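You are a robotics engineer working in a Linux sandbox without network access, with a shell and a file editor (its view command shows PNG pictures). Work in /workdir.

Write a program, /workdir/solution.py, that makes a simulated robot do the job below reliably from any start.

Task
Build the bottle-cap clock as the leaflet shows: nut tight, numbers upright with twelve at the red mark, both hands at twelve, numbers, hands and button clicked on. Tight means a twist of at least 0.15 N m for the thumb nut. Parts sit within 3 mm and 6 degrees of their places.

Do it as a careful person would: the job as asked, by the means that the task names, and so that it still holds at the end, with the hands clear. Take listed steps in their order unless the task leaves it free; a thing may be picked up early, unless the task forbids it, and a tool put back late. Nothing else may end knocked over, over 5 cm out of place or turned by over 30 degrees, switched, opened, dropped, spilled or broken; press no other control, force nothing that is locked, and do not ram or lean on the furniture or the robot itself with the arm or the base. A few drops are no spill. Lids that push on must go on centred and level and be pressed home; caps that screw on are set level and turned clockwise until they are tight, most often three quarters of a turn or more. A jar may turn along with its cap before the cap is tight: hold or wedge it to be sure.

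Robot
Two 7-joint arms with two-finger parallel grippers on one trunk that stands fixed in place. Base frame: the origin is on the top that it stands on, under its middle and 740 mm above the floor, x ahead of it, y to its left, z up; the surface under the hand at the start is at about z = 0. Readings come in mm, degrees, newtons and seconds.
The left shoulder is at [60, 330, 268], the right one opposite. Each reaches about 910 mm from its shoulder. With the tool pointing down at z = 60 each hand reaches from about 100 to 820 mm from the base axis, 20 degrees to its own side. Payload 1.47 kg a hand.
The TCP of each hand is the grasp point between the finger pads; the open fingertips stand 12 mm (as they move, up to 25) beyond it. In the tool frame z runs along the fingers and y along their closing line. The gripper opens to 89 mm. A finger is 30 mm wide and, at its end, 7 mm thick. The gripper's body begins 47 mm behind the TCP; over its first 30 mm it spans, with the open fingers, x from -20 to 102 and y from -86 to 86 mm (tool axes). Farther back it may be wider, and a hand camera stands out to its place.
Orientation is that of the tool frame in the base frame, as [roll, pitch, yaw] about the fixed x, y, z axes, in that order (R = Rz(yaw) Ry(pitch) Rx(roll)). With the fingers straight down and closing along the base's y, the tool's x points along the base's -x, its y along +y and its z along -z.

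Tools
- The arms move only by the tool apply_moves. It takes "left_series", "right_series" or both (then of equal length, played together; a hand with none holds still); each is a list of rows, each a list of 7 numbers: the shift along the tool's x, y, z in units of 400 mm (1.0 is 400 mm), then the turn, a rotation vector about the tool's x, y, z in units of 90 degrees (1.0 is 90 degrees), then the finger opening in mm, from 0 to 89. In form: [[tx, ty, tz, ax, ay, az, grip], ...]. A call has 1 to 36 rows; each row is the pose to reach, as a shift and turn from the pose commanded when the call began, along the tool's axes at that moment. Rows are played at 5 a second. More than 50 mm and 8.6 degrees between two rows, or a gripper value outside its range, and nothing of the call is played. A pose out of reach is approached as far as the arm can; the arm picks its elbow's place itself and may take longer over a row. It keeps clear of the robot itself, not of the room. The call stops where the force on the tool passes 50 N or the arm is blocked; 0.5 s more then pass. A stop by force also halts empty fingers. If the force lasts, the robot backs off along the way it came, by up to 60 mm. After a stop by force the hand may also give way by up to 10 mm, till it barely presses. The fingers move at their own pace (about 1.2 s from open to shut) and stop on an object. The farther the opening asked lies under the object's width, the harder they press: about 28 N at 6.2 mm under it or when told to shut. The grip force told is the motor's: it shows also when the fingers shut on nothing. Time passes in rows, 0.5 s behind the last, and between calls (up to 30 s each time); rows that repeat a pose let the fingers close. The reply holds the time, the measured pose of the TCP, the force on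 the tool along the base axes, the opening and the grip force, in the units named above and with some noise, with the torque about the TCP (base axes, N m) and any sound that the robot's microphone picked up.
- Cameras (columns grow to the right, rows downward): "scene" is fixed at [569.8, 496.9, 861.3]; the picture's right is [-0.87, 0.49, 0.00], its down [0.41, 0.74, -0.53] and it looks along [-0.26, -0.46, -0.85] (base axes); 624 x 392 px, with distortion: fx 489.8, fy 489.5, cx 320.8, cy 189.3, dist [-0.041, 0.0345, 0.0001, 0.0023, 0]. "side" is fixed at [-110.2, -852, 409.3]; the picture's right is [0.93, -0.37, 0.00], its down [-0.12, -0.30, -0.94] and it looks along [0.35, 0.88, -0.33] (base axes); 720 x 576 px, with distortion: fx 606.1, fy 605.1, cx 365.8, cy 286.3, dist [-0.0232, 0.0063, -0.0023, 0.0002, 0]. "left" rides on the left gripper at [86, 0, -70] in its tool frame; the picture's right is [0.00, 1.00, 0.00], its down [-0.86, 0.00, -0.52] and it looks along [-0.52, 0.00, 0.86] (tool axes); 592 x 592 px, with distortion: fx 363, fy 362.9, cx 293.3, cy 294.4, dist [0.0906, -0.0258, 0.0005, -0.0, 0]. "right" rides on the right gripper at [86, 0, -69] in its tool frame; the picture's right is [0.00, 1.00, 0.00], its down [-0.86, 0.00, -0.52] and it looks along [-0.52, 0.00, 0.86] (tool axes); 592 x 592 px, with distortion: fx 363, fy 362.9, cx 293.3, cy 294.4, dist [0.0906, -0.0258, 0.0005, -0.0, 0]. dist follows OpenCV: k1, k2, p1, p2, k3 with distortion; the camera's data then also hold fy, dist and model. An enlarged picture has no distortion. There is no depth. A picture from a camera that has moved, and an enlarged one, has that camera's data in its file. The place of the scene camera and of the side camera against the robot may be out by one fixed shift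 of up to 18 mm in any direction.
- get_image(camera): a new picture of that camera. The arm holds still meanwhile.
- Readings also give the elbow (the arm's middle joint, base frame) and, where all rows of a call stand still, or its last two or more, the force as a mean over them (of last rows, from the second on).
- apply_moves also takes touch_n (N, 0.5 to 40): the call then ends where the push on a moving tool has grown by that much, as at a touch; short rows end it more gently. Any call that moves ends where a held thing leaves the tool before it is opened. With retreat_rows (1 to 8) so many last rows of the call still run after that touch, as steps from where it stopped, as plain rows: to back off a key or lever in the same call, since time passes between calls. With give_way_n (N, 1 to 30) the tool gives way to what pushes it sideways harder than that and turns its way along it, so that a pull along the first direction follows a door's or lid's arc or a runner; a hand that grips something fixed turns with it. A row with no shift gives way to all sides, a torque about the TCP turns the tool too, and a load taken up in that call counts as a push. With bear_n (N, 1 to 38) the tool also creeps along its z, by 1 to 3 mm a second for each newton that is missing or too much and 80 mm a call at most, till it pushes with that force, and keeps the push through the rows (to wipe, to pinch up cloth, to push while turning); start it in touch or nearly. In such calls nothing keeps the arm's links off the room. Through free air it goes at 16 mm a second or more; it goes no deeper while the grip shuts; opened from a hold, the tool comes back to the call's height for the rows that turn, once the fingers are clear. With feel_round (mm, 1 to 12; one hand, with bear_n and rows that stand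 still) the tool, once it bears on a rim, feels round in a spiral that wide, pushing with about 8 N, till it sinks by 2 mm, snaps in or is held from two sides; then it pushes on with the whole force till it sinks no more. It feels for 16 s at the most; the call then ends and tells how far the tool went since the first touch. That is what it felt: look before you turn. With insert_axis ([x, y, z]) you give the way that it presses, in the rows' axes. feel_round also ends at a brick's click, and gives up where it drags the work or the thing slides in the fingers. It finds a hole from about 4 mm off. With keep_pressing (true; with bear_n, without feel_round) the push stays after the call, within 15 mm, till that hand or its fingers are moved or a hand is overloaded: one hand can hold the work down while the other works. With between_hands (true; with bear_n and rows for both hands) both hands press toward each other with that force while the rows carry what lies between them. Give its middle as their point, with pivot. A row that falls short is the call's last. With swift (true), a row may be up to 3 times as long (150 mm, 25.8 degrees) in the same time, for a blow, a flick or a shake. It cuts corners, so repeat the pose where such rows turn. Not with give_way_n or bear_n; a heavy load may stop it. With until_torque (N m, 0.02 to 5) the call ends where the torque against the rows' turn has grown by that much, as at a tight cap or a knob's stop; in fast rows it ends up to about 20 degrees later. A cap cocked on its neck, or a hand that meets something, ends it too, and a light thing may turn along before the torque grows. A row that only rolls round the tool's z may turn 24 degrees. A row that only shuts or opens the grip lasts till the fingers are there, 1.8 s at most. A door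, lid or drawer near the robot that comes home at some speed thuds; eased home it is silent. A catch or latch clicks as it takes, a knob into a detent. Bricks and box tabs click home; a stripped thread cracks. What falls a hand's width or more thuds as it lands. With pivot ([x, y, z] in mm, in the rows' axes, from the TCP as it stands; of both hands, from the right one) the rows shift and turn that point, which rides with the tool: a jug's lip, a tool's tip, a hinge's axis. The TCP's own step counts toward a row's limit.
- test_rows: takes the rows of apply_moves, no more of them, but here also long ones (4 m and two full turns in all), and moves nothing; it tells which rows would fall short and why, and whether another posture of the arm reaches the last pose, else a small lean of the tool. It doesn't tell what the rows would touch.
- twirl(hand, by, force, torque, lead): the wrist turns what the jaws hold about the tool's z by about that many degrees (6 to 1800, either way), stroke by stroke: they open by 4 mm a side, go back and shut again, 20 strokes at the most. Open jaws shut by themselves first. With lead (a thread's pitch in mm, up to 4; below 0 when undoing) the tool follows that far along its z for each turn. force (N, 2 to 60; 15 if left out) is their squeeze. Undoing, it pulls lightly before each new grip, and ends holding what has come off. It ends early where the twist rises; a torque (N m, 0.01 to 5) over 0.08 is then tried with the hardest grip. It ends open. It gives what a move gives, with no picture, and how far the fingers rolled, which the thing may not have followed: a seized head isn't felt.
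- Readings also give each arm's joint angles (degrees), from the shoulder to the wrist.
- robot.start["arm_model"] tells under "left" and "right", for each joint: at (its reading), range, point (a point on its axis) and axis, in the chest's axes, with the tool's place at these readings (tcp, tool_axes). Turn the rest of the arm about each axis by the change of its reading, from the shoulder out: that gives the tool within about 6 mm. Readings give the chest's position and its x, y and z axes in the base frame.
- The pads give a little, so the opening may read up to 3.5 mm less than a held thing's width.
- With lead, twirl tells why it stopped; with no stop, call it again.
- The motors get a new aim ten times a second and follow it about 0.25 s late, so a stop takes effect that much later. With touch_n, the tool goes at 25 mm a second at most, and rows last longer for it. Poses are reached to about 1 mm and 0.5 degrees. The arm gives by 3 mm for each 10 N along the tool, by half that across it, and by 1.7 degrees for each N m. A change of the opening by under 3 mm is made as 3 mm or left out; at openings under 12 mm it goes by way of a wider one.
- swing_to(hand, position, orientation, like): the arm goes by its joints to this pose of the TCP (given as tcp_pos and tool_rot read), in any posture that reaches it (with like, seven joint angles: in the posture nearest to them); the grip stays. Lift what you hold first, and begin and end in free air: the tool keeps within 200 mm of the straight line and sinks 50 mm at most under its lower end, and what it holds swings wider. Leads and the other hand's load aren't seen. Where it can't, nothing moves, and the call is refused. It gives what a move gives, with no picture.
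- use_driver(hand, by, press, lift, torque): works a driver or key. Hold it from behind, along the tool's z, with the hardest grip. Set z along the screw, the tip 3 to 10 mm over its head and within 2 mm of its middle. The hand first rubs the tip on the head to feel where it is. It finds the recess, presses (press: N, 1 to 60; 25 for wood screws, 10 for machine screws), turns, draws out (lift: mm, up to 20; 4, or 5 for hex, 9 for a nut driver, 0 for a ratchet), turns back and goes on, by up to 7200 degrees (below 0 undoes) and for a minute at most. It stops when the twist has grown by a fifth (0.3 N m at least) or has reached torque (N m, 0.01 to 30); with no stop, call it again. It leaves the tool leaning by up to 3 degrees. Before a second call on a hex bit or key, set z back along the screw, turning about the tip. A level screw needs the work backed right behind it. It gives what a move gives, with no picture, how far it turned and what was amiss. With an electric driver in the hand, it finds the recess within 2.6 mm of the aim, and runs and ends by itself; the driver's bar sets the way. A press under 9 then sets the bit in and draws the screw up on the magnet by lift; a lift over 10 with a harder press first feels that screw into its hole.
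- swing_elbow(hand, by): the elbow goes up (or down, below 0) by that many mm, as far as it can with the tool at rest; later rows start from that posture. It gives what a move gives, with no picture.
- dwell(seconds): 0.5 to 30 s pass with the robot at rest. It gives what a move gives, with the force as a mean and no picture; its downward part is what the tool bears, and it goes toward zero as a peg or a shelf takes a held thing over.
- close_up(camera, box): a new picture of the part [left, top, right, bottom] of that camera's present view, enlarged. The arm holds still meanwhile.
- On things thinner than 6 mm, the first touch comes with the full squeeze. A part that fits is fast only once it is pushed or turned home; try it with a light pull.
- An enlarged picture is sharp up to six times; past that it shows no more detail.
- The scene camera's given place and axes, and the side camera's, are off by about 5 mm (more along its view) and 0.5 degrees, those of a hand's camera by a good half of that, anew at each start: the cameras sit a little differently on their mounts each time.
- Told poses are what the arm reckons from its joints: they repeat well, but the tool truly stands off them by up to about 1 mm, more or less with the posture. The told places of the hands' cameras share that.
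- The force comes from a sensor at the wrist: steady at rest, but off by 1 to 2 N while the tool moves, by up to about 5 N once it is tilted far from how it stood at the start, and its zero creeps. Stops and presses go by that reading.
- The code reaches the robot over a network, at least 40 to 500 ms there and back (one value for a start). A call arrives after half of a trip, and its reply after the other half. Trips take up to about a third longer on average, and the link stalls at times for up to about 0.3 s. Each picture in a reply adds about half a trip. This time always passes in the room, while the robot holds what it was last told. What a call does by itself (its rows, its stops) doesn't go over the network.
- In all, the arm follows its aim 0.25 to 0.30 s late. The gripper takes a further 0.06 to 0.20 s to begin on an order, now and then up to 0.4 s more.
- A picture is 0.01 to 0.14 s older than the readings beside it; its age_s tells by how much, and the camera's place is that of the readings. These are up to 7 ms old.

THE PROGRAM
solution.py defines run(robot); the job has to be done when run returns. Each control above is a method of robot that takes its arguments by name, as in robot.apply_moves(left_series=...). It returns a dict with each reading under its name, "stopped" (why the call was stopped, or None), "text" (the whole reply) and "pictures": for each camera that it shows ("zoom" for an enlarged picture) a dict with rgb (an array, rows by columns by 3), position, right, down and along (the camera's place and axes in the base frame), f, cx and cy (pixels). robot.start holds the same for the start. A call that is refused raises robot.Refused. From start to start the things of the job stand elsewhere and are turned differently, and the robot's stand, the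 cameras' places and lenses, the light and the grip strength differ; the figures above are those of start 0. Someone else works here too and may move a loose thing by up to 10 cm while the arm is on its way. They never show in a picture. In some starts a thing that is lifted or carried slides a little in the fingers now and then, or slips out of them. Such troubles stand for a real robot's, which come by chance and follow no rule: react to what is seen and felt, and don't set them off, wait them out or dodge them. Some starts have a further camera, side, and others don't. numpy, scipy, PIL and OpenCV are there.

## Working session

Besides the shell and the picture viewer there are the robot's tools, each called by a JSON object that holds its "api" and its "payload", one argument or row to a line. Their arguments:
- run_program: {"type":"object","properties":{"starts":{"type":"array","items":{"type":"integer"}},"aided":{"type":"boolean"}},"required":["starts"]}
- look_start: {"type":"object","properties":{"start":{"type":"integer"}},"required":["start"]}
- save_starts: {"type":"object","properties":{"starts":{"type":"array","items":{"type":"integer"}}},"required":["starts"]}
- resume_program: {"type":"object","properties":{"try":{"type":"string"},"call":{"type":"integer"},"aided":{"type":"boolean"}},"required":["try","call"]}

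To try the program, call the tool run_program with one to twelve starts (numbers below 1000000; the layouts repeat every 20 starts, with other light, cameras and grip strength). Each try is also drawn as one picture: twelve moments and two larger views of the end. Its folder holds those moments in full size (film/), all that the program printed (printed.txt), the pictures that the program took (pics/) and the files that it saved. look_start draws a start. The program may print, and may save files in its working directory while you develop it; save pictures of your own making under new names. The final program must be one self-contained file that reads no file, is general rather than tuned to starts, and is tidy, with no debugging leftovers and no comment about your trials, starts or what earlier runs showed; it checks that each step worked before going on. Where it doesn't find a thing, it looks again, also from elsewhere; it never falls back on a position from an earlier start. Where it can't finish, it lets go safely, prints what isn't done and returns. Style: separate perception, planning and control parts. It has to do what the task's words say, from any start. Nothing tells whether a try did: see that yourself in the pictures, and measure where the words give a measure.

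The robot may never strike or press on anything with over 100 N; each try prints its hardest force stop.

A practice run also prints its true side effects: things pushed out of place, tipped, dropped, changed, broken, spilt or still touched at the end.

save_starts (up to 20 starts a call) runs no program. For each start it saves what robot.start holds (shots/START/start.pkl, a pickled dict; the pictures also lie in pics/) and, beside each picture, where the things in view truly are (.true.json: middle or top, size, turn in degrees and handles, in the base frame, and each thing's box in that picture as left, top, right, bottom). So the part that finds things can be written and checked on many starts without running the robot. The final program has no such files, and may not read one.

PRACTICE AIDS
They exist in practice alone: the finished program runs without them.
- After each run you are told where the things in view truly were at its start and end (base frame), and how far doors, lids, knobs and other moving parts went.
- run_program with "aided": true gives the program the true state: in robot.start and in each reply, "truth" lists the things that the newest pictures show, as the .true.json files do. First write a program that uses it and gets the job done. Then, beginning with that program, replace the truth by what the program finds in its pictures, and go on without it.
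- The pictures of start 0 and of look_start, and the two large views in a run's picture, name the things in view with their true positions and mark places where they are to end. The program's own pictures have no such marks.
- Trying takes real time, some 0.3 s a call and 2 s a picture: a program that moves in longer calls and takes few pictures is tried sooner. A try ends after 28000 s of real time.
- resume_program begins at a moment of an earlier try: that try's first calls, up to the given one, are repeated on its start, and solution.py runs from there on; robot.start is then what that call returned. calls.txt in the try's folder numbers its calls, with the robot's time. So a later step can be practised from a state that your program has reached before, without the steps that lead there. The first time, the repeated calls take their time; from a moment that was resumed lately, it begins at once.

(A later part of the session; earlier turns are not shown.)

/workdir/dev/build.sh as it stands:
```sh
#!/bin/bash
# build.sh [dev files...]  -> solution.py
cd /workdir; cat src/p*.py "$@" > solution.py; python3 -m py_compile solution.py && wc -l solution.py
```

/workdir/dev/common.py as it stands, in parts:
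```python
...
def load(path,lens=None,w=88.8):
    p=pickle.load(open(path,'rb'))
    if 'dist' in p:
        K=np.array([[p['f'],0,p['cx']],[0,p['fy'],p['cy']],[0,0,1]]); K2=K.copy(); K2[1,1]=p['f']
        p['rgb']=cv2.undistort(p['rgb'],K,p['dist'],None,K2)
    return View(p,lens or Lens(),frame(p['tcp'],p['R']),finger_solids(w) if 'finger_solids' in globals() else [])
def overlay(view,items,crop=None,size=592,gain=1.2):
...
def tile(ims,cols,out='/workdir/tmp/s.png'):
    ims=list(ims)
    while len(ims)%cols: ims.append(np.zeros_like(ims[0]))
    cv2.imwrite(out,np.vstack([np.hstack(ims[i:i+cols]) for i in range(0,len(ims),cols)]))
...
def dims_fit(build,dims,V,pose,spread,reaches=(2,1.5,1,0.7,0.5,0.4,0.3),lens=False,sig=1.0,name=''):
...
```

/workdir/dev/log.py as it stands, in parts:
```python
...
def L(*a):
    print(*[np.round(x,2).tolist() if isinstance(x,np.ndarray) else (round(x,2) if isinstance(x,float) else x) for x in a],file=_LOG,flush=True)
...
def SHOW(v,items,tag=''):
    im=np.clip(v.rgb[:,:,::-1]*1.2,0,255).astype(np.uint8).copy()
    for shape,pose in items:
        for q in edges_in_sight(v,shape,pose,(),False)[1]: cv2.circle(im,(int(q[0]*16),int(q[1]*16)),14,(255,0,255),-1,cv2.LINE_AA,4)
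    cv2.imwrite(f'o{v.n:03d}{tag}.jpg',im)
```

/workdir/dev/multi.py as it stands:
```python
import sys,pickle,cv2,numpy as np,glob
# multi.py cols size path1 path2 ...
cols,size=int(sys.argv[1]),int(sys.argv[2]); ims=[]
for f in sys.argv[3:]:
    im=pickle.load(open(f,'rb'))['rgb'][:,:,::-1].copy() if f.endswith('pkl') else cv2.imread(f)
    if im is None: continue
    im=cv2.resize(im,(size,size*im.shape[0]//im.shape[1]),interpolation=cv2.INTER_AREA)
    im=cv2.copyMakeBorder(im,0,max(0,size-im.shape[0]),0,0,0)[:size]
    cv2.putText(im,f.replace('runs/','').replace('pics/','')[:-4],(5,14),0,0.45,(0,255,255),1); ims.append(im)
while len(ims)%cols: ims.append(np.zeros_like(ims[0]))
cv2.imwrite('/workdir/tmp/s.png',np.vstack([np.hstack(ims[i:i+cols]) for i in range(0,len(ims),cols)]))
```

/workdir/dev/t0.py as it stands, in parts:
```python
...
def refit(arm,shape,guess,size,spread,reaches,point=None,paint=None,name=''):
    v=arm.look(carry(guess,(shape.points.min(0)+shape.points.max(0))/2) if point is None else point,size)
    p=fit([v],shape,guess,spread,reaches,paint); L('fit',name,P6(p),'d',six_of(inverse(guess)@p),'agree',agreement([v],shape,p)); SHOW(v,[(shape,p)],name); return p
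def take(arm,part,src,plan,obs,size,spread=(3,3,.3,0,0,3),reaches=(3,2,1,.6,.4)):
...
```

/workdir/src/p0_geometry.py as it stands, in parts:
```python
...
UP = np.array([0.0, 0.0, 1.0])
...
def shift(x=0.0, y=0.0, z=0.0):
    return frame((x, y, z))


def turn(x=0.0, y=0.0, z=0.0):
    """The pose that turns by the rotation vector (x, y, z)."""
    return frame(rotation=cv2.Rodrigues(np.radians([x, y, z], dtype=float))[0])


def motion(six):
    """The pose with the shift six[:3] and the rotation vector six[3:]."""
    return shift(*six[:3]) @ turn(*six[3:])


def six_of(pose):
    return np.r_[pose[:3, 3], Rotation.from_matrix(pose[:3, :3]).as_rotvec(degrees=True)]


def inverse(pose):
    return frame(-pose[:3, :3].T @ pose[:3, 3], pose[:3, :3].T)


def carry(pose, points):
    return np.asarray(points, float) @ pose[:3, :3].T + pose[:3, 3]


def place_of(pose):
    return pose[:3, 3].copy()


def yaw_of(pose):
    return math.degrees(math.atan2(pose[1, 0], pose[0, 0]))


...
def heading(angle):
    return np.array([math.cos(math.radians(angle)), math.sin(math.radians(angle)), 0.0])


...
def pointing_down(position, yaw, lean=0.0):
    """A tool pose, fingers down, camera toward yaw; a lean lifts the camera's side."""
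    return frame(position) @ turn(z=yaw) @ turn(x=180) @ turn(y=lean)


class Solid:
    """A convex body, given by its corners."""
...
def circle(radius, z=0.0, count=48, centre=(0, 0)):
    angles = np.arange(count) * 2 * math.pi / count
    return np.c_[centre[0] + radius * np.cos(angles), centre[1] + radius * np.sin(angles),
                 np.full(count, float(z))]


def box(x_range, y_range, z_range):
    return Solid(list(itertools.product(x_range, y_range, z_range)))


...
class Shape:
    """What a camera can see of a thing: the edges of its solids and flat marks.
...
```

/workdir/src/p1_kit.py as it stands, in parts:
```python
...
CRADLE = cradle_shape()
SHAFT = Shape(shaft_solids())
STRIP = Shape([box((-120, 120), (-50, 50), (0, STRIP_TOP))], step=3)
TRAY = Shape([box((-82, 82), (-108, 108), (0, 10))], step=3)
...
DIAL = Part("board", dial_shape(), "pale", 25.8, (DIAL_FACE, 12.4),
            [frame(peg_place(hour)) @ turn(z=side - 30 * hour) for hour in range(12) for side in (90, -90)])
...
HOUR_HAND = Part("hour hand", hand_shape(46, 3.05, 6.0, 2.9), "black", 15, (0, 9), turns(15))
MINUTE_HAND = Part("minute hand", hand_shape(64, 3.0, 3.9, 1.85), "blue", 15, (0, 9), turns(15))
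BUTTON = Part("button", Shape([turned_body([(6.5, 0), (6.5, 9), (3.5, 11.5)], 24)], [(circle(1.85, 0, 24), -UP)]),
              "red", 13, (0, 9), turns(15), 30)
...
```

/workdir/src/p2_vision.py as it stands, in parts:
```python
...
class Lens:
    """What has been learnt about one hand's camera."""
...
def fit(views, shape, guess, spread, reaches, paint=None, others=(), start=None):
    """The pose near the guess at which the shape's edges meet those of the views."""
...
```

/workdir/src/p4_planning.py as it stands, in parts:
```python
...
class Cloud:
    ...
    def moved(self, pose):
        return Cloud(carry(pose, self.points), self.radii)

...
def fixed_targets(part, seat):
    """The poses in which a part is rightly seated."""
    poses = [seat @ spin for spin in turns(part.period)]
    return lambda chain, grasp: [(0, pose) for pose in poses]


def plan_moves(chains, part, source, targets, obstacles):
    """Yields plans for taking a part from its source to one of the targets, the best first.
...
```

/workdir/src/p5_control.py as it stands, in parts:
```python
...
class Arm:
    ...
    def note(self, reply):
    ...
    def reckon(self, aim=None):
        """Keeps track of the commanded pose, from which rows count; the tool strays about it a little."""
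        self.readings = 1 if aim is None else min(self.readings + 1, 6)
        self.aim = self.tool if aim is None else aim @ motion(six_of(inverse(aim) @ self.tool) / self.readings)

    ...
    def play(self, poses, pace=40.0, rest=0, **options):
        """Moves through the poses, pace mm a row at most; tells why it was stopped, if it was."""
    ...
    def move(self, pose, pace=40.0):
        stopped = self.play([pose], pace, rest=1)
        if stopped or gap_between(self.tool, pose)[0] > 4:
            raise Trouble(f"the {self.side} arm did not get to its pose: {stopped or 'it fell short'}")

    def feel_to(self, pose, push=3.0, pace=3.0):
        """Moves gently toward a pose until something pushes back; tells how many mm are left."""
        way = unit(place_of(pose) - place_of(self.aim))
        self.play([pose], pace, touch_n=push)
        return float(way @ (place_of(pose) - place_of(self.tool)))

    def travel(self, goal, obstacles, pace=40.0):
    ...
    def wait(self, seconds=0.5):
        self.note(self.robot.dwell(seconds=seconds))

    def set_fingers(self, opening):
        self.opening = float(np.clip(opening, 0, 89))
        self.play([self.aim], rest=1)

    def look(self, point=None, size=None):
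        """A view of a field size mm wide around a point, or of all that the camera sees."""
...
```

View /workdir/tmp/s.png

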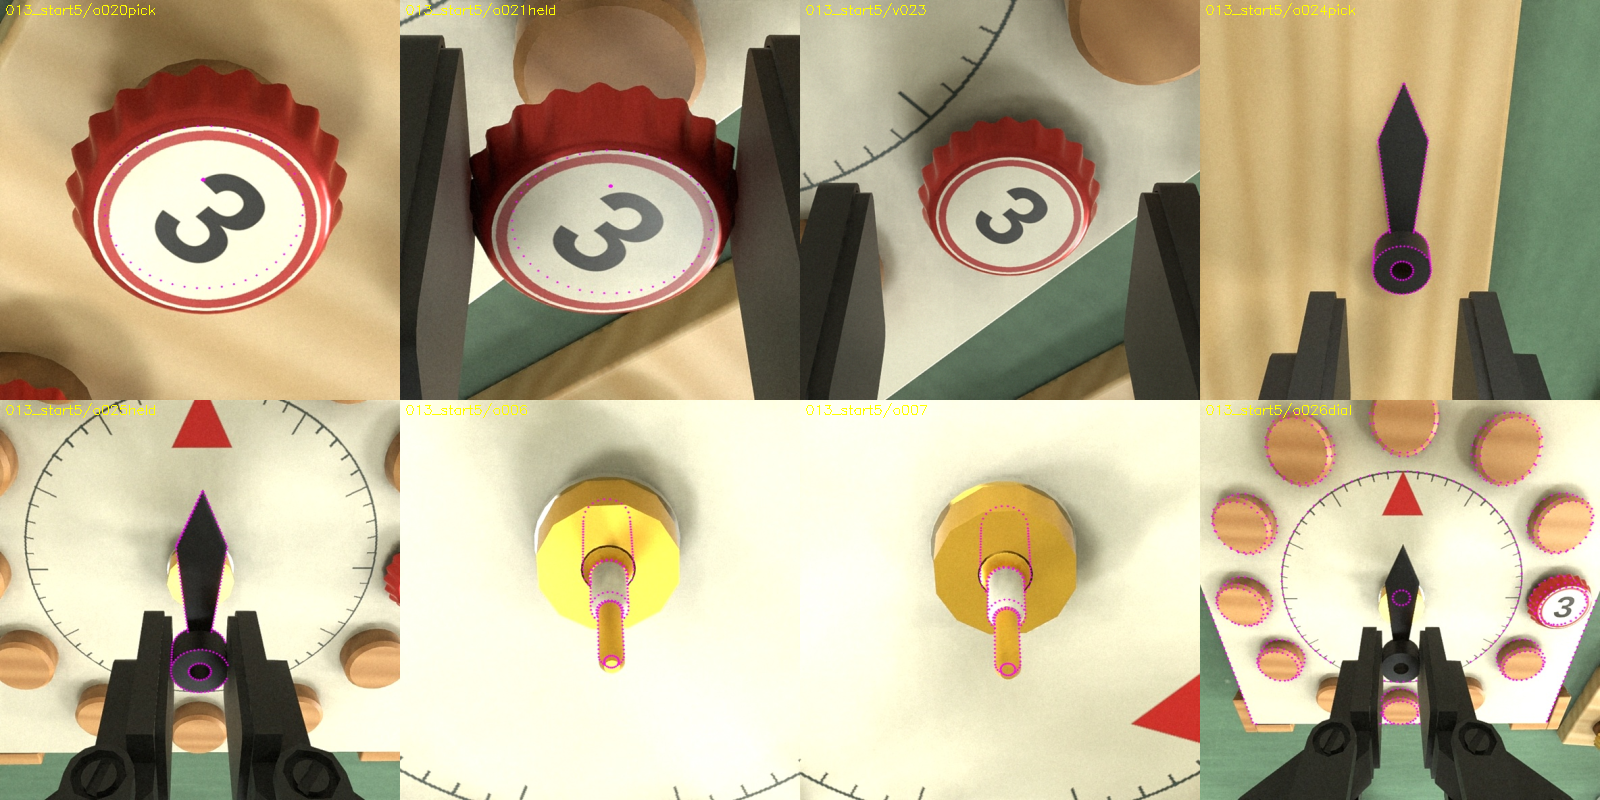

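```bash
cd /workdir && cat > dev/t5.py <<'EOF'

def resume(robot,n):
    now=robot.start; robot.start=_pk.load(open(f'/workdir/shots/{n}/start.pkl','rb')); arms=Arm(robot,'left'),Arm(robot,'right')
    for a in arms: a.wait(); a.reckon(); a.opening=a.width
    return arms
def run(robot):
  try:
    _,a=resume(robot,5); a.opening=7.
    a.lens.offset=motion([-2.12, 2.67, 6.13, 0.05, -0.07, 0.11])
    cr=shift(344.6,-49,0); bd=shift(344.55,-49.29,27.98)@turn(z=-.45); st=shift(433.7,-305.8,0)@turn(z=-86); tr=shift(247.4,-305,0)@turn(z=-6.8)
    mk=lambda *it:[s.moved(p) for sh,p in it for s in sh.solids]
    obs=mk((CRADLE,cr),(DIAL.shape,bd),(SHAFT,cr@shift(z=12)),(STRIP,st),(TRAY,tr))+[Solid([(x,y,z) for y in(-500,300) for x,z in((590,0),(800,0),(760,300),(800,300))])]
    off=shift(.76,.22,0)
    def bring(part,src,seat,size,spread,over):
        nonlocal bd
        plan=next(plan_moves([a.chain],part,src,fixed_targets(part,bd@seat),obs))
        hold=take(a,part,src,plan,obs,size,spread)
        a.travel(shift(z=over)@plan.target@inverse(hold),obs)
        hold=inverse(a.tool)@refit(a,part.shape,a.tool@hold,size,(1.5,1.5,.3,0,0,spread[5]),(2,1,.6,.4),name='held')
        L('hold',six_of(hold))
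        old=bd; bd=refit(a,DIAL.shape,bd,220,(2,2,1,.3,.3,1),(2,1,.6),name='dial')
        return bd@inverse(old)@plan.target@inverse(hold),hold
    def profile(part,g,hold,size):
        L('left',a.feel_to(shift(z=-2)@g)-2); aim=a.aim; deep=0
        while a.force[2]<22 and deep<22:
            deep+=1; a.note(robot.apply_moves(right_series=[[0,0,1/400,0,0,0,a.opening]]*3)); L('   z',a.tool[2,3]-g[2,3],'F',a.force[2])
        p=refit(a,part.shape,a.tool@hold,size,(.3,.3,3,0,0,1),(3,2,1,.6,.4),name='pressed'); L('slid',six_of(inverse(hold)@inverse(a.tool)@p))
        for k in range(9):
            a.note(robot.apply_moves(right_series=[[0,0,-1.2/400,0,0,0,a.opening]]*3)); L('   up z',a.tool[2,3]-g[2,3],'F',a.force[2])
            if a.force[2]<-3: break
        a.reckon(); a.set_fingers(part.width+6); a.load=None; a.play([shift(z=30)@a.aim],pace=15,rest=1); a.reckon()
        c=carry(bd,(0,0,22)); vs=[]
        for yaw in (90,-30):
            a.travel(pointing_down(c+20*heading(yaw)+(0,0,55),yaw,15),obs); vs.append(a.look(c,70))
        p=fit(vs,part.shape,g@hold,(1,1,5,1,1,3),(4,3,2,1,.6,.4)); L('seated',part.name,six_of(inverse(bd)@p)); [SHOW(v,[(part.shape,p)]) for v in vs]
    profile(HOUR_HAND,shift(z=-25.2)@a.aim,motion([0.09, 0.3, 26.58, -179.9, -0.6, 0.31]),100)
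    g,hold=bring(MINUTE_HAND,shift(565.3,-336.7,0)@turn(z=96),off@shift(z=29),130,(3,3,.3,0,0,3),22)
    a.move(shift(z=16)@g); profile(MINUTE_HAND,g,hold,130)
    g,hold=bring(BUTTON,shift(533.5,-468.6,0),off@shift(z=38),30,(3,3,.3,0,0,0),14)
    a.move(shift(z=8)@g); profile(BUTTON,g,hold,30)
  except Exception: L(_tb.format_exc())
  L('real',_tm.time()-_T0)
EOF
dev/build.sh dev/log.py dev/t0.py dev/t5.py
cat > dev/m8.py <<'EOF'
exec(open('/workdir/dev/common.py').read())
lens=Lens(motion([-2.12, 2.67, 6.13, 0.05, -0.07, 0.11]))
def V(n):
    f=f'/workdir/runs/013_start5/v{n:03d}.pkl'; return load(f,lens,pickle.load(open(f,'rb'))['w'])
def build(r1,r2,r3):
    return Shape([box((-.1,.1),(-.1,.1),(-6,-5.9))],[(circle(r,0,48),UP) for r in (r1,r2)])
p=shift(309.3,-233.7,30)
def b1(r1): return Shape([box((-.1,.1),(-.1,.1),(-6,-5.9))],[(circle(r1,0,48),UP)])
vs=[V(19),V(20)]
for z in (29,30,31):
    S,q=dims_fit(b1,dict(r1=11),vs,shift(309.3,-233.7,z),(2,2,2,0,0,0),(1,.7,.5,.4,.3))
ims=[overlay(v,[(S,q)]) for v in vs]
tile(ims+[overlay(V(n),[]) for n in (8,13)],2)
EOF
python3 dev/m8.py
```

```text
1079 solution.py
 [ 309.26 -233.63   29.47    0.      0.      0.  ] {'r1': 11.43} agree 0.7 
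 [ 308.92 -233.65   29.97    0.      0.      0.  ] {'r1': 10.77} agree 0.62 
 [ 309.13 -233.68   31.14    0.      0.      0.  ] {'r1': 11.3} agree 0.68 
```

{"api": "resume_program", "payload": {
  "try": "013_start5",
  "call": 240
}}

```text
start 5: the program ran to its end; ended at 806 s after 131 calls; force stops 0; side effects: none; picture: runs/014_start5/film.png
truly, at the start (base frame, mm): clock movement middle [160.0, 28.0, 29.0], turned 6.0 degrees; clock face board middle [370.0, 182.0, 42.0], turned -103.0 degrees; steel washer middle [408.0, -218.0, 21.0], turned -86.0 degrees; number cap middle [205.0, -221.0, 26.0], turned -85.0 degrees; number cap middle [199.0, -273.0, 26.0], turned -122.0 degrees; number cap middle [193.0, -325.0, 26.0], turned -92.0 degrees; number cap middle [186.0, -376.0, 26.0], turned -67.0 degrees; number cap middle [257.0, -228.0, 26.0], turned -107.0 degrees; number cap middle [251.0, -279.0, 26.0], turned -79.0 degrees; number cap middle [244.0, -331.0, 26.0], turned -129.0 degrees; number cap middle [238.0, -383.0, 26.0], turned -89.0 degrees; number cap middle [309.0, -234.0, 26.0], turned -112.0 degrees; number cap middle [302.0, -286.0, 26.0], turned -73.0 degrees; number cap middle [296.0, -337.0, 26.0], turned -103.0 degrees; number cap middle [289.0, -389.0, 26.0], turned -62.0 degrees; thumb nut middle [477.0, -280.0, 15.0], turned 73.0 degrees
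truly, at the end (base frame, mm): clock face board middle [344.0, -50.0, 35.0], turned -90.0 degrees; steel washer middle [345.0, -50.0, 34.0], turned -64.0 degrees; number cap middle [205.0, -221.0, 26.0], turned -85.0 degrees; number cap middle [199.0, -273.0, 26.0], turned -122.0 degrees; number cap middle [193.0, -325.0, 26.0], turned -92.0 degrees; number cap middle [186.0, -376.0, 26.0], turned -67.0 degrees; number cap middle [257.0, -228.0, 26.0], turned -107.0 degrees; number cap middle [251.0, -279.0, 26.0], turned -79.0 degrees; number cap middle [244.0, -331.0, 26.0], turned -129.0 degrees; number cap middle [238.0, -383.0, 26.0], turned -89.0 degrees; number cap middle [344.0, -132.0, 40.0], turned -90.0 degrees; number cap middle [302.0, -286.0, 26.0], turned -73.0 degrees; number cap middle [296.0, -337.0, 26.0], turned -103.0 degrees; number cap middle [289.0, -389.0, 26.0], turned -62.0 degrees; thumb nut middle [345.0, -50.0, 39.0], turned 93.0 degrees; hour hand middle [363.0, -44.0, 52.0], turned -73.0 degrees
```

View /workdir/tmp/s.png

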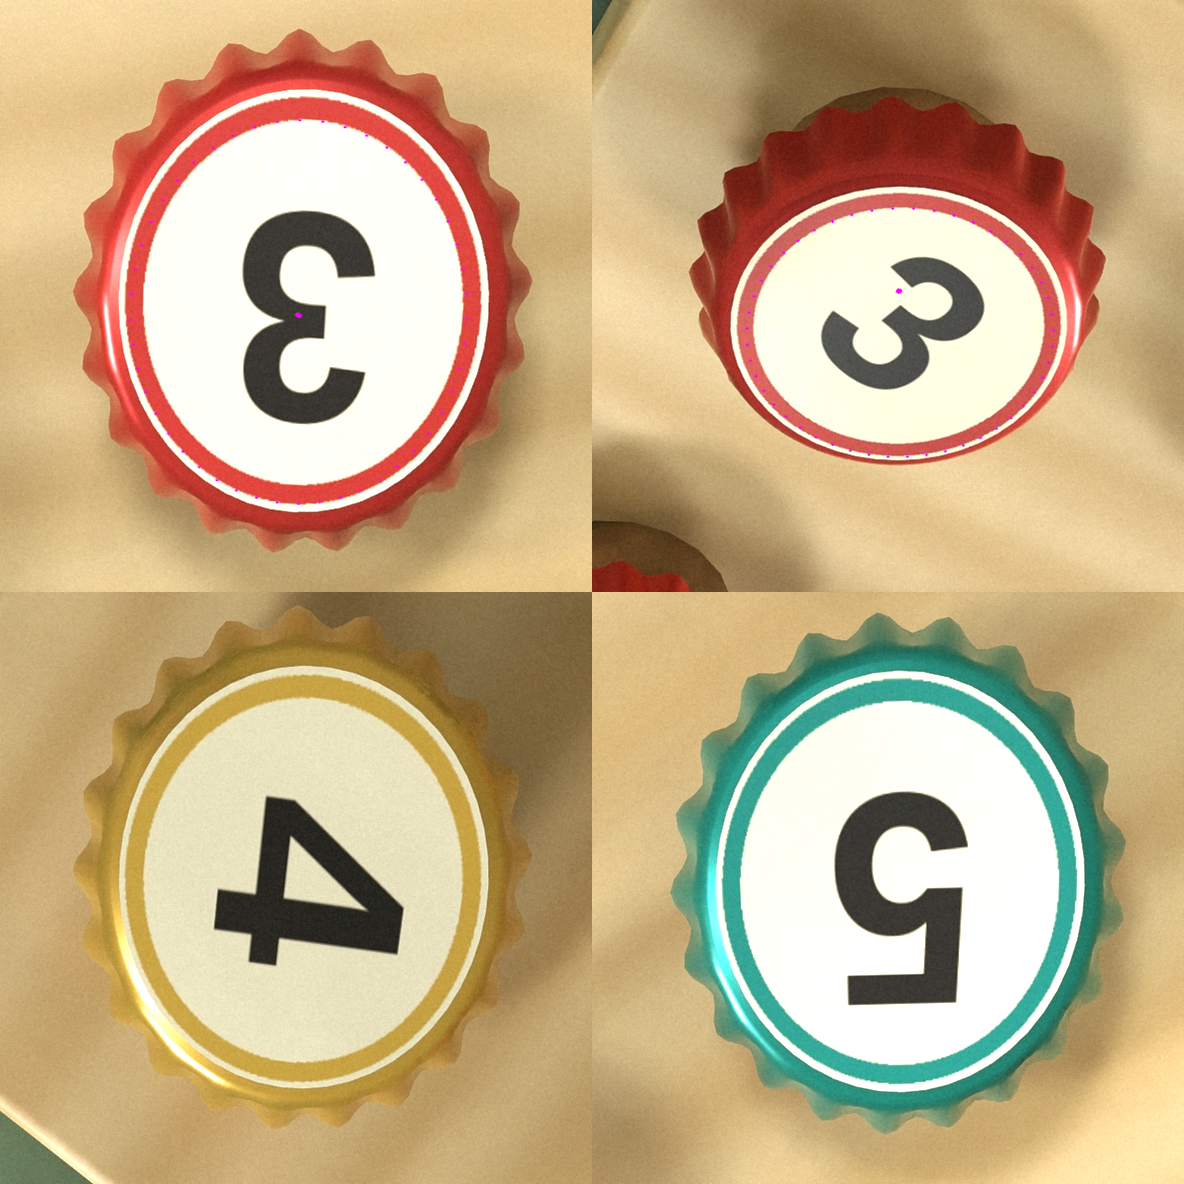

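```bash
cd /workdir && grep -v '^   z\|^   up' runs/014_start5/log.txt | cut -c1-230 | awk '/^  r/ && !/heard|stopped/ {next} {print}'; grep '^   z\|^   up\|heard\|^left' runs/014_start5/log.txt | awk '{ if ($1=="z") printf "%s/%s ",$2,$4; else if ($1=="up") printf "^%s/%s ",$3,$5; else if ($1=="left") printf "\n%s\n",$0; else printf "[%s] ",$NF}'; python3 dev/multi.py 4 400 runs/014_start5/o*.jpg
```

```text
  l 581.5 [294.9, 440.0, 330.1, 25.0, 0.2] w 34.1 F [0.6, 0.6, 0.2]
  r 585.5 [345.9, -48.6, 80.8, 0.1, 0.1] w 14.9 F [0.3, -0.2, 0.6] stopped in row 9 (right hand): TOUCH
left 6.7
  view 1 r
fit pressed [346.67, -48.56, 43.47, 0.51, 0.2] d [-0.32, 0.48, 0.65, 0.0, -0.0, 0.89] agree 0.52
slid [-0.32, 0.48, 0.65, 0.0, -0.0, 0.89]
  view 2 r
  view 3 r
seated hour hand [-0.47, 0.75, 20.23, 0.26, 4.95, 9.55]
  view 4 r
fit pick [565.18, -337.17, 0.11, 95.87, 0.0] d [-0.46, 0.17, 0.11, 0.0, 0.0, -0.13] agree 0.97
left -0.14
  view 5 r
fit held [345.19, -48.12, 78.83, -0.53, 0.2] d [-0.49, 0.72, 0.13, -0.0, -0.0, -0.3] agree 0.93
hold [-5.55, -0.46, 26.46, 179.8, 0.51, 0.16]
  view 6 r
fit dial [343.97, -48.75, 27.99, 0.14, 0.22] d [-0.58, 0.53, 0.01, 0.09, -0.2, 0.59] agree 0.84
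  r 676.0 [349.8, -49.0, 83.9, 0.3, 0.6] w 14.9 F [0.1, -0.5, 0.7] stopped in row 6 (right hand): TOUCH
left 0.42
  r 693.1 [351.1, -49.1, 80.0, 0.4, 0.4] w 14.9 F [-4.1, -6.2, 16.9] heard: snap
  view 7 r
fit pressed [345.27, -48.44, 54.19, 0.5, 0.14] d [-0.56, 0.11, 0.87, 0.0, -0.0, 0.43] agree 0.71
slid [-0.56, 0.11, 0.87, 0.0, -0.0, 0.43]
  view 8 r
  view 9 r
seated minute hand [0.22, 0.36, 28.37, -0.41, 0.19, 0.53]
  view 10 r
fit pick [533.28, -468.62, 0.38, 0.0, 0.0] d [-0.22, -0.02, 0.38, 0.0, 0.0, 0.0] agree 0.99
left -0.27
  view 11 r
fit held [345.79, -47.46, 80.19, 90.1, 0.22] d [0.92, -0.27, -0.09, 0.0, 0.0, 0.0] agree 0.97
hold [1.03, -0.24, 26.52, 166.34, -68.73, 0.35]
  view 12 r
fit dial [343.66, -48.89, 27.69, 0.11, 0.17] d [-0.31, -0.14, -0.3, 0.03, 0.09, -0.03] agree 0.87
  r 755.3 [345.0, -49.5, 93.6, 45.2, 0.4] w 12.7 F [0.0, -0.4, 0.6] stopped in row 4 (right hand): TOUCH
left 1.4
  r 761.5 [344.7, -49.5, 92.6, 45.2, 0.3] w 12.7 F [-2.8, -3.1, 7.1] heard: snap
  view 13 r
fit pressed [346.05, -47.96, 66.71, 90.06, 0.36] d [-0.2, 0.38, 2.62, -0.0, -0.0, -0.04] agree 0.85
slid [-0.2, 0.38, 2.62, -0.0, -0.0, -0.04]
  view 14 r
  view 15 r
seated button [0.88, -0.28, 38.35, -0.11, -0.04, 85.64]
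real 270.98

left 6.7
6.7/3.0 6.6/5.8 6.6/8.5 2.2/-0.6 2.2/1.7 1.1/1.8 0.1/1.8 -0.9/2.0 -1.1/4.2 -1.2/6.9 -1.3/10.0 -1.4/12.4 -1.4/12.4 -1.4/14.9 -2.2/16.0 -2.7/16.0 -4.6/14.0 -4.7/15.7 -4.7/19.0 -4.7/21.8 -4.7/24.7 ^-4.7/21.9 ^-4.7/19.1 ^-4.7/13.5 ^-4.7/10.6 ^-4.6/7.9 ^-4.6/4.9 ^-4.5/2.1 ^-4.3/0.4 ^-3.7/0.3 
left -0.14

left 0.42
0.42/2.7 0.32/5.3 0.32/7.5 0.22/10.0 0.22/12.8 0.12/14.9 -0.08/17.0 -0.38/16.7 -1.48/16.9 -2.28/17.4 [snap] -3.48/16.9 -3.48/18.9 -3.68/21.2 -3.68/24.0 ^-3.68/21.5 ^-3.68/19.1 ^-3.68/16.8 ^-3.68/11.7 ^-3.68/9.1 ^-3.68/6.9 ^-3.68/4.3 ^-3.68/2.3 ^-3.38/-2.3 
left -0.27

left 1.4
1.3/2.3 1.3/4.6 1.2/7.1 [snap] 0.4/7.1 0.4/9.9 0.3/11.9 -0.6/12.3 -1.1/12.6 -1.3/12.7 -1.5/14.9 -1.5/17.7 -1.6/20.0 -1.6/22.4 ^-1.6/20.3 ^-1.6/17.8 ^-1.6/15.5 ^-1.6/10.8 ^-1.6/8.2 ^-1.6/5.8 ^-1.6/3.5 ^-1.6/2.6 ^-1.4/-1.9 
```

View /workdir/tmp/s.png

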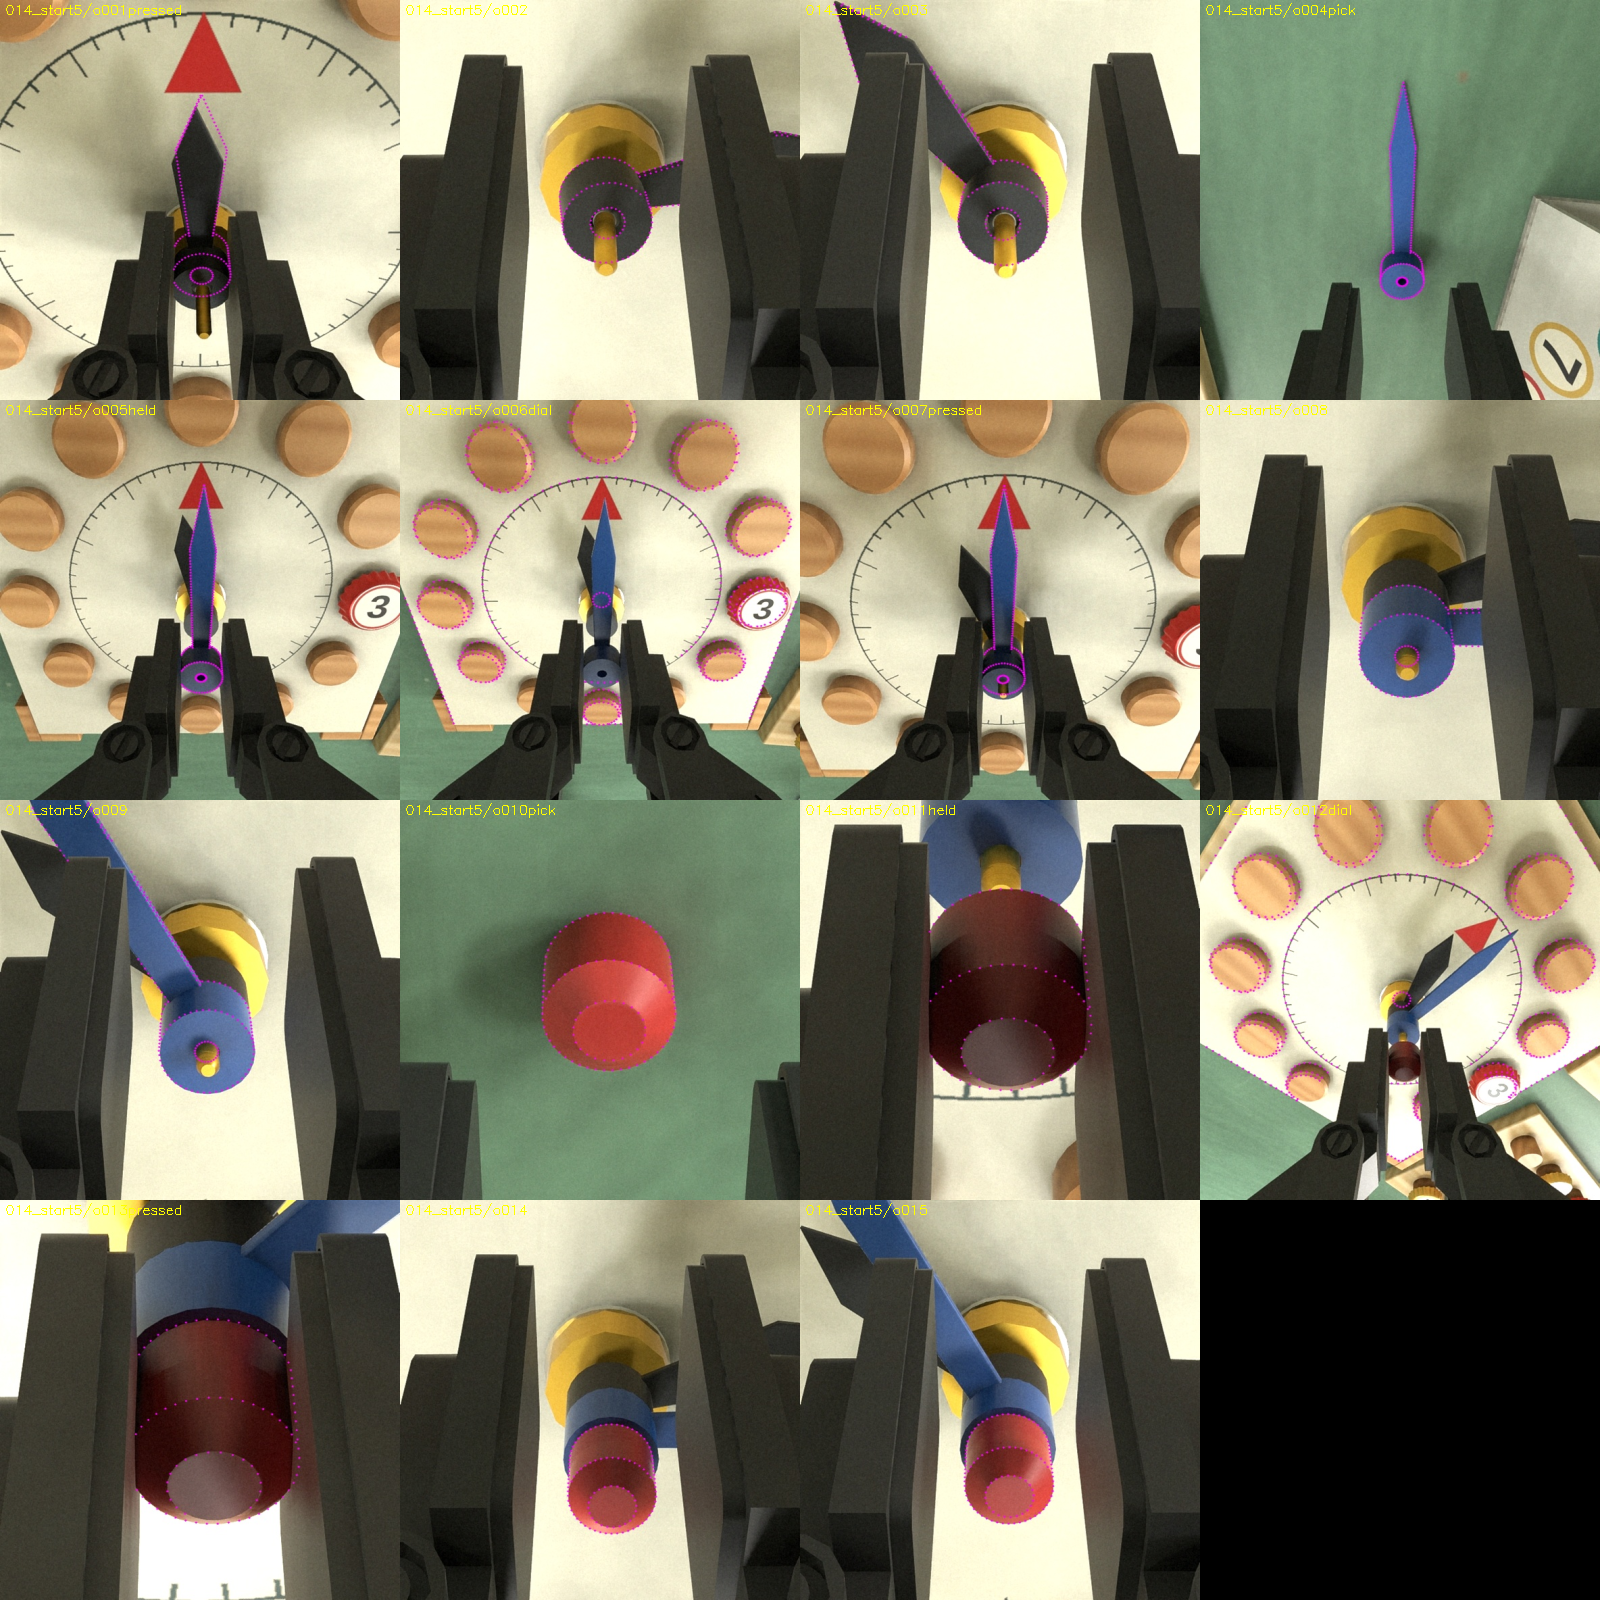

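```bash
cd /workdir && cat > dev/t6.py <<'EOF'

def resume(robot,n):
    now=robot.start; robot.start=_pk.load(open(f'/workdir/shots/{n}/start.pkl','rb')); arms=Arm(robot,'left'),Arm(robot,'right')
    for a in arms: a.wait(); a.reckon(); a.opening=a.width
    return arms
def run(robot):
  try:
    _,a=resume(robot,5); a.opening=7.
    a.lens.offset=motion([-2.12, 2.67, 6.13, 0.05, -0.07, 0.11])
    g=shift(z=-25.2)@a.aim; hold=motion([0.09, 0.3, 26.58, -179.9, -0.6, 0.31])
    a.move(shift(z=13)@g,pace=5)
    a.look(place_of(a.tool@hold)+(0,0,3),40)
    for dx,dy in ((0,0),(.6,0),(-.6,0),(0,.6),(0,-.6),(1.2,0),(-1.2,0),(0,1.2),(0,-1.2)):
        a.move(shift(dx,dy,13)@g,pace=3); f0=a.force
        left=a.feel_to(shift(dx,dy,2.5)@g,1.5,1.5)+2.5
        L('PROBE',dx,dy,'left',left,'at',place_of(a.tool)-place_of(g),'F top',f0,'F',a.force)
        a.move(shift(dx,dy,13)@g,pace=3)
    hold=inverse(a.tool)@refit(a,HOUR_HAND.shape,a.tool@hold,100,(1.5,1.5,1,3,3,3),(2,1,.6,.4),name='held'); L('hold',six_of(hold))
  except Exception: L(_tb.format_exc())
  L('real',_tm.time()-_T0)
EOF
dev/build.sh dev/log.py dev/t0.py dev/t6.py
```

```text
1057 solution.py
```

{"api": "resume_program", "payload": {
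  "try": "013_start5",
  "call": 240
}}

```text
start 5: the program ran to its end; ended at 632 s after 32 calls; force stops 0; side effects: clock hour hand is still touched; picture: runs/015_start5/film.png
truly, at the start (base frame, mm): clock movement middle [160.0, 28.0, 29.0], turned 6.0 degrees; clock face board middle [370.0, 182.0, 42.0], turned -103.0 degrees; steel washer middle [408.0, -218.0, 21.0], turned -86.0 degrees; number cap middle [205.0, -221.0, 26.0], turned -85.0 degrees; number cap middle [199.0, -273.0, 26.0], turned -122.0 degrees; number cap middle [193.0, -325.0, 26.0], turned -92.0 degrees; number cap middle [186.0, -376.0, 26.0], turned -67.0 degrees; number cap middle [257.0, -228.0, 26.0], turned -107.0 degrees; number cap middle [251.0, -279.0, 26.0], turned -79.0 degrees; number cap middle [244.0, -331.0, 26.0], turned -129.0 degrees; number cap middle [238.0, -383.0, 26.0], turned -89.0 degrees; number cap middle [309.0, -234.0, 26.0], turned -112.0 degrees; number cap middle [302.0, -286.0, 26.0], turned -73.0 degrees; number cap middle [296.0, -337.0, 26.0], turned -103.0 degrees; number cap middle [289.0, -389.0, 26.0], turned -62.0 degrees; thumb nut middle [477.0, -280.0, 15.0], turned 73.0 degrees
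truly, at the end (base frame, mm): clock movement middle [358.0, -50.0, 41.0], turned -90.0 degrees; clock face board middle [345.0, -50.0, 35.0], turned -90.0 degrees; steel washer middle [346.0, -50.0, 34.0], turned -64.0 degrees; number cap middle [205.0, -221.0, 26.0], turned -85.0 degrees; number cap middle [199.0, -273.0, 26.0], turned -122.0 degrees; number cap middle [193.0, -325.0, 26.0], turned -92.0 degrees; number cap middle [186.0, -376.0, 26.0], turned -67.0 degrees; number cap middle [257.0, -228.0, 26.0], turned -107.0 degrees; number cap middle [251.0, -279.0, 26.0], turned -79.0 degrees; number cap middle [244.0, -331.0, 26.0], turned -129.0 degrees; number cap middle [238.0, -383.0, 26.0], turned -89.0 degrees; number cap middle [345.0, -132.0, 40.0], turned -90.0 degrees; number cap middle [302.0, -286.0, 26.0], turned -73.0 degrees; number cap middle [296.0, -337.0, 26.0], turned -103.0 degrees; number cap middle [289.0, -389.0, 26.0], turned -62.0 degrees; thumb nut middle [346.0, -50.0, 39.0], turned 93.0 degrees
```

```bash
cd /workdir && grep -v '^  [rl] ' runs/015_start5/log.txt | cut -c1-230;  python3 dev/multi.py 2 592 runs/015_start5/v001.pkl runs/015_start5/o*.jpg
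```

```text
  view 1 r
PROBE 0 0 left 7.0 at [0.3, 0.1, 7.0] F top [0.3, -0.2, 0.3] F [0.2, -0.4, 0.5]
PROBE 0.6 0 left 6.9 at [0.4, 0.1, 6.9] F top [0.3, -0.2, 0.0] F [0.3, -0.2, 0.6]
PROBE -0.6 0 left 5.4 at [-0.7, -0.4, 5.4] F top [0.2, -0.3, -0.2] F [0.2, -0.5, -0.2]
PROBE 0 0.6 left 6.9 at [-0.2, 0.4, 6.9] F top [0.2, -0.2, 0.2] F [0.2, -0.1, 0.4]
PROBE 0 -0.6 left 5.4 at [0.0, -0.7, 5.4] F top [0.2, -0.1, 0.1] F [0.2, -0.1, 0.4]
PROBE 1.2 0 left 12.8 at [0.6, -0.5, 12.8] F top [-1.6, 0.0, -0.1] F [-0.5, -0.8, -0.1]
PROBE -1.2 0 left 5.4 at [-0.9, -0.5, 5.4] F top [0.3, -0.1, 0.0] F [0.5, -0.6, -0.1]
PROBE 0 1.2 left 12.9 at [-0.3, 0.7, 12.9] F top [-0.1, -2.5, 0.2] F [0.1, -0.6, 0.0]
PROBE 0 -1.2 left 5.9 at [0.1, -1.3, 5.9] F top [0.4, 0.1, 0.1] F [0.3, -0.4, 0.3]
  view 2 r
fit held [345.18, -49.73, 61.37, -0.26, 0.92] d [-0.42, 0.63, 0.25, 0.11, 1.07, 0.02] agree 0.97
hold [-0.32, -0.33, 26.33, -179.78, -0.57, -1.36]
real 37.42
```

View /workdir/tmp/s.png

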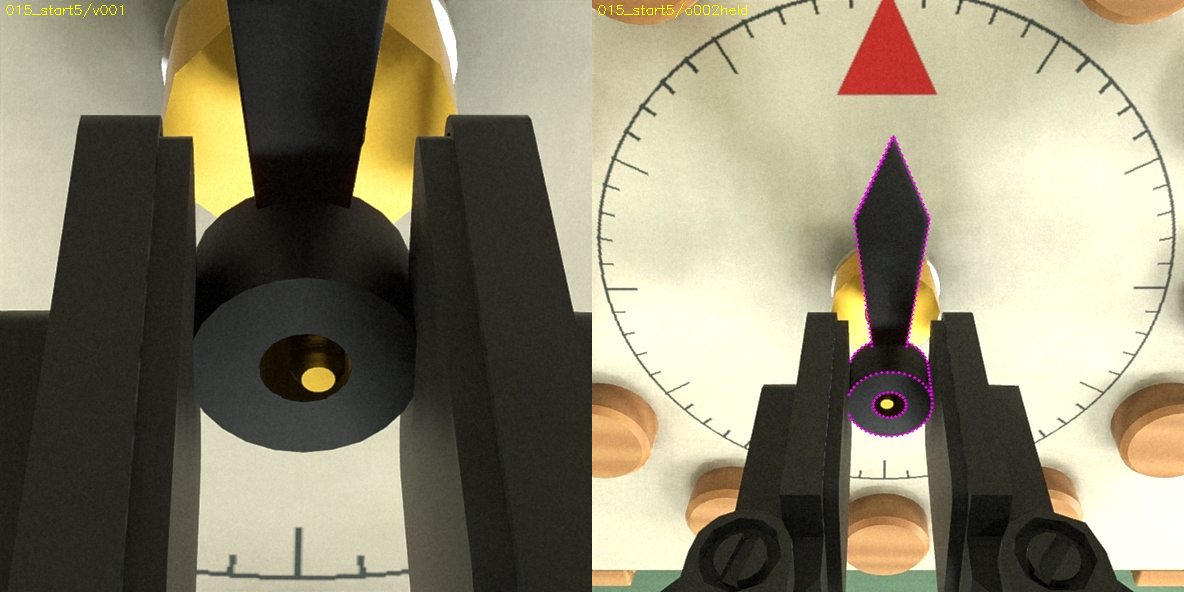

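```bash
cd /workdir && cat > dev/t7.py <<'EOF'

def resume(robot,n):
    now=robot.start; robot.start=_pk.load(open(f'/workdir/shots/{n}/start.pkl','rb')); arms=Arm(robot,'left'),Arm(robot,'right')
    for a in arms: a.wait(); a.reckon(); a.opening=a.width
    return arms
def run(robot):
  try:
    _,a=resume(robot,5); a.opening=7.
    a.lens.offset=motion([-2.12, 2.67, 6.13, 0.05, -0.07, 0.11])
    g=shift(-.6,-.5,-25.2)@a.aim; hold=motion([0.09, 0.3, 26.58, -179.9, -0.6, 0.31])
    def steps(limit,n=20):
        for k in range(n):
            a.note(robot.apply_moves(right_series=[[0,0,1/400,0,0,0,a.opening]]*3)); L('   z',a.tool[2,3]-g[2,3],'F',a.force,place_of(a.tool)-place_of(g),a.reply['right_torque'],'SNAP' if 'snap' in a.reply['text'] else '')
            if a.force[2]>limit: break
    def ups():
        for k in range(12):
            a.note(robot.apply_moves(right_series=[[0,0,-1.2/400,0,0,0,a.opening]]*3)); L('   up z',a.tool[2,3]-g[2,3],'F',a.force[2])
            if a.force[2]<0.5: break
        a.reckon()
    def see(name,where): return refit(a,HOUR_HAND.shape,where,100,(1,1,3,3,5,5),(3,2,1,.6,.4),name=name)
    a.move(shift(z=13)@g,pace=5); a.look(place_of(a.tool@hold)+(0,0,3),40)
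    a.move(shift(z=8)@g,pace=3); steps(13); p=see('pressed',a.tool@hold); L('slid',six_of(inverse(hold)@inverse(a.tool)@p)); ups()
    a.set_fingers(21); p=see('released',p)
    top=shift(z=9+1.5)@g
    a.move(shift(z=3)@top,pace=5); a.set_fingers(6); a.move(top,pace=2); p=see('above',p); steps(28); p=see('pressed2',p); ups()
    a.move(shift(z=3)@top,pace=5); a.set_fingers(21); p=see('after',p)
    a.move(shift(z=1)@g,pace=4); a.set_fingers(7); p=see('regrip',p)
    for k in range(4):
        a.play([a.aim@turn(z=3)],rest=2); L('turn',yaw_of(a.tool),a.reply['right_torque'])
    a.set_fingers(21); p=see('turned',p@turn(z=-6))
    a.set_fingers(7); L('pull',a.feel_to(shift(z=4)@a.aim,3,1),a.force)
  except Exception: L(_tb.format_exc())
  L('real',_tm.time()-_T0)
EOF
dev/build.sh dev/log.py dev/t0.py dev/t7.py
```

```text
1070 solution.py
```

{"api": "resume_program", "payload": {
  "try": "013_start5",
  "call": 240
}}

```text
start 5: the program ran to its end; ended at 686 s after 71 calls; force stops 0; side effects: clock hour hand is still touched; picture: runs/016_start5/film.png
truly, at the start (base frame, mm): clock movement middle [160.0, 28.0, 29.0], turned 6.0 degrees; clock face board middle [370.0, 182.0, 42.0], turned -103.0 degrees; steel washer middle [408.0, -218.0, 21.0], turned -86.0 degrees; number cap middle [205.0, -221.0, 26.0], turned -85.0 degrees; number cap middle [199.0, -273.0, 26.0], turned -122.0 degrees; number cap middle [193.0, -325.0, 26.0], turned -92.0 degrees; number cap middle [186.0, -376.0, 26.0], turned -67.0 degrees; number cap middle [257.0, -228.0, 26.0], turned -107.0 degrees; number cap middle [251.0, -279.0, 26.0], turned -79.0 degrees; number cap middle [244.0, -331.0, 26.0], turned -129.0 degrees; number cap middle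 [238.0, -383.0, 26.0], turned -89.0 degrees; number cap middle [309.0, -234.0, 26.0], turned -112.0 degrees; number cap middle [302.0, -286.0, 26.0], turned -73.0 degrees; number cap middle [296.0, -337.0, 26.0], turned -103.0 degrees; number cap middle [289.0, -389.0, 26.0], turned -62.0 degrees; thumb nut middle [477.0, -280.0, 15.0], turned 73.0 degrees
truly, at the end (base frame, mm): clock movement middle [357.0, -49.0, 42.0], turned -90.0 degrees; clock face board middle [344.0, -50.0, 36.0], turned -90.0 degrees; steel washer middle [345.0, -50.0, 35.0], turned -64.0 degrees; number cap middle [205.0, -221.0, 26.0], turned -85.0 degrees; number cap middle [199.0, -273.0, 26.0], turned -122.0 degrees; number cap middle [193.0, -325.0, 26.0], turned -92.0 degrees; number cap middle [186.0, -376.0, 26.0], turned -67.0 degrees; number cap middle [257.0, -228.0, 26.0], turned -107.0 degrees; number cap middle [251.0, -279.0, 26.0], turned -79.0 degrees; number cap middle [244.0, -331.0, 26.0], turned -129.0 degrees; number cap middle [238.0, -383.0, 26.0], turned -89.0 degrees; number cap middle [344.0, -132.0, 42.0], turned -90.0 degrees; number cap middle [302.0, -286.0, 26.0], turned -73.0 degrees; number cap middle [296.0, -337.0, 26.0], turned -103.0 degrees; number cap middle [289.0, -389.0, 26.0], turned -62.0 degrees; thumb nut middle [345.0, -49.0, 40.0], turned 93.0 degrees
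```

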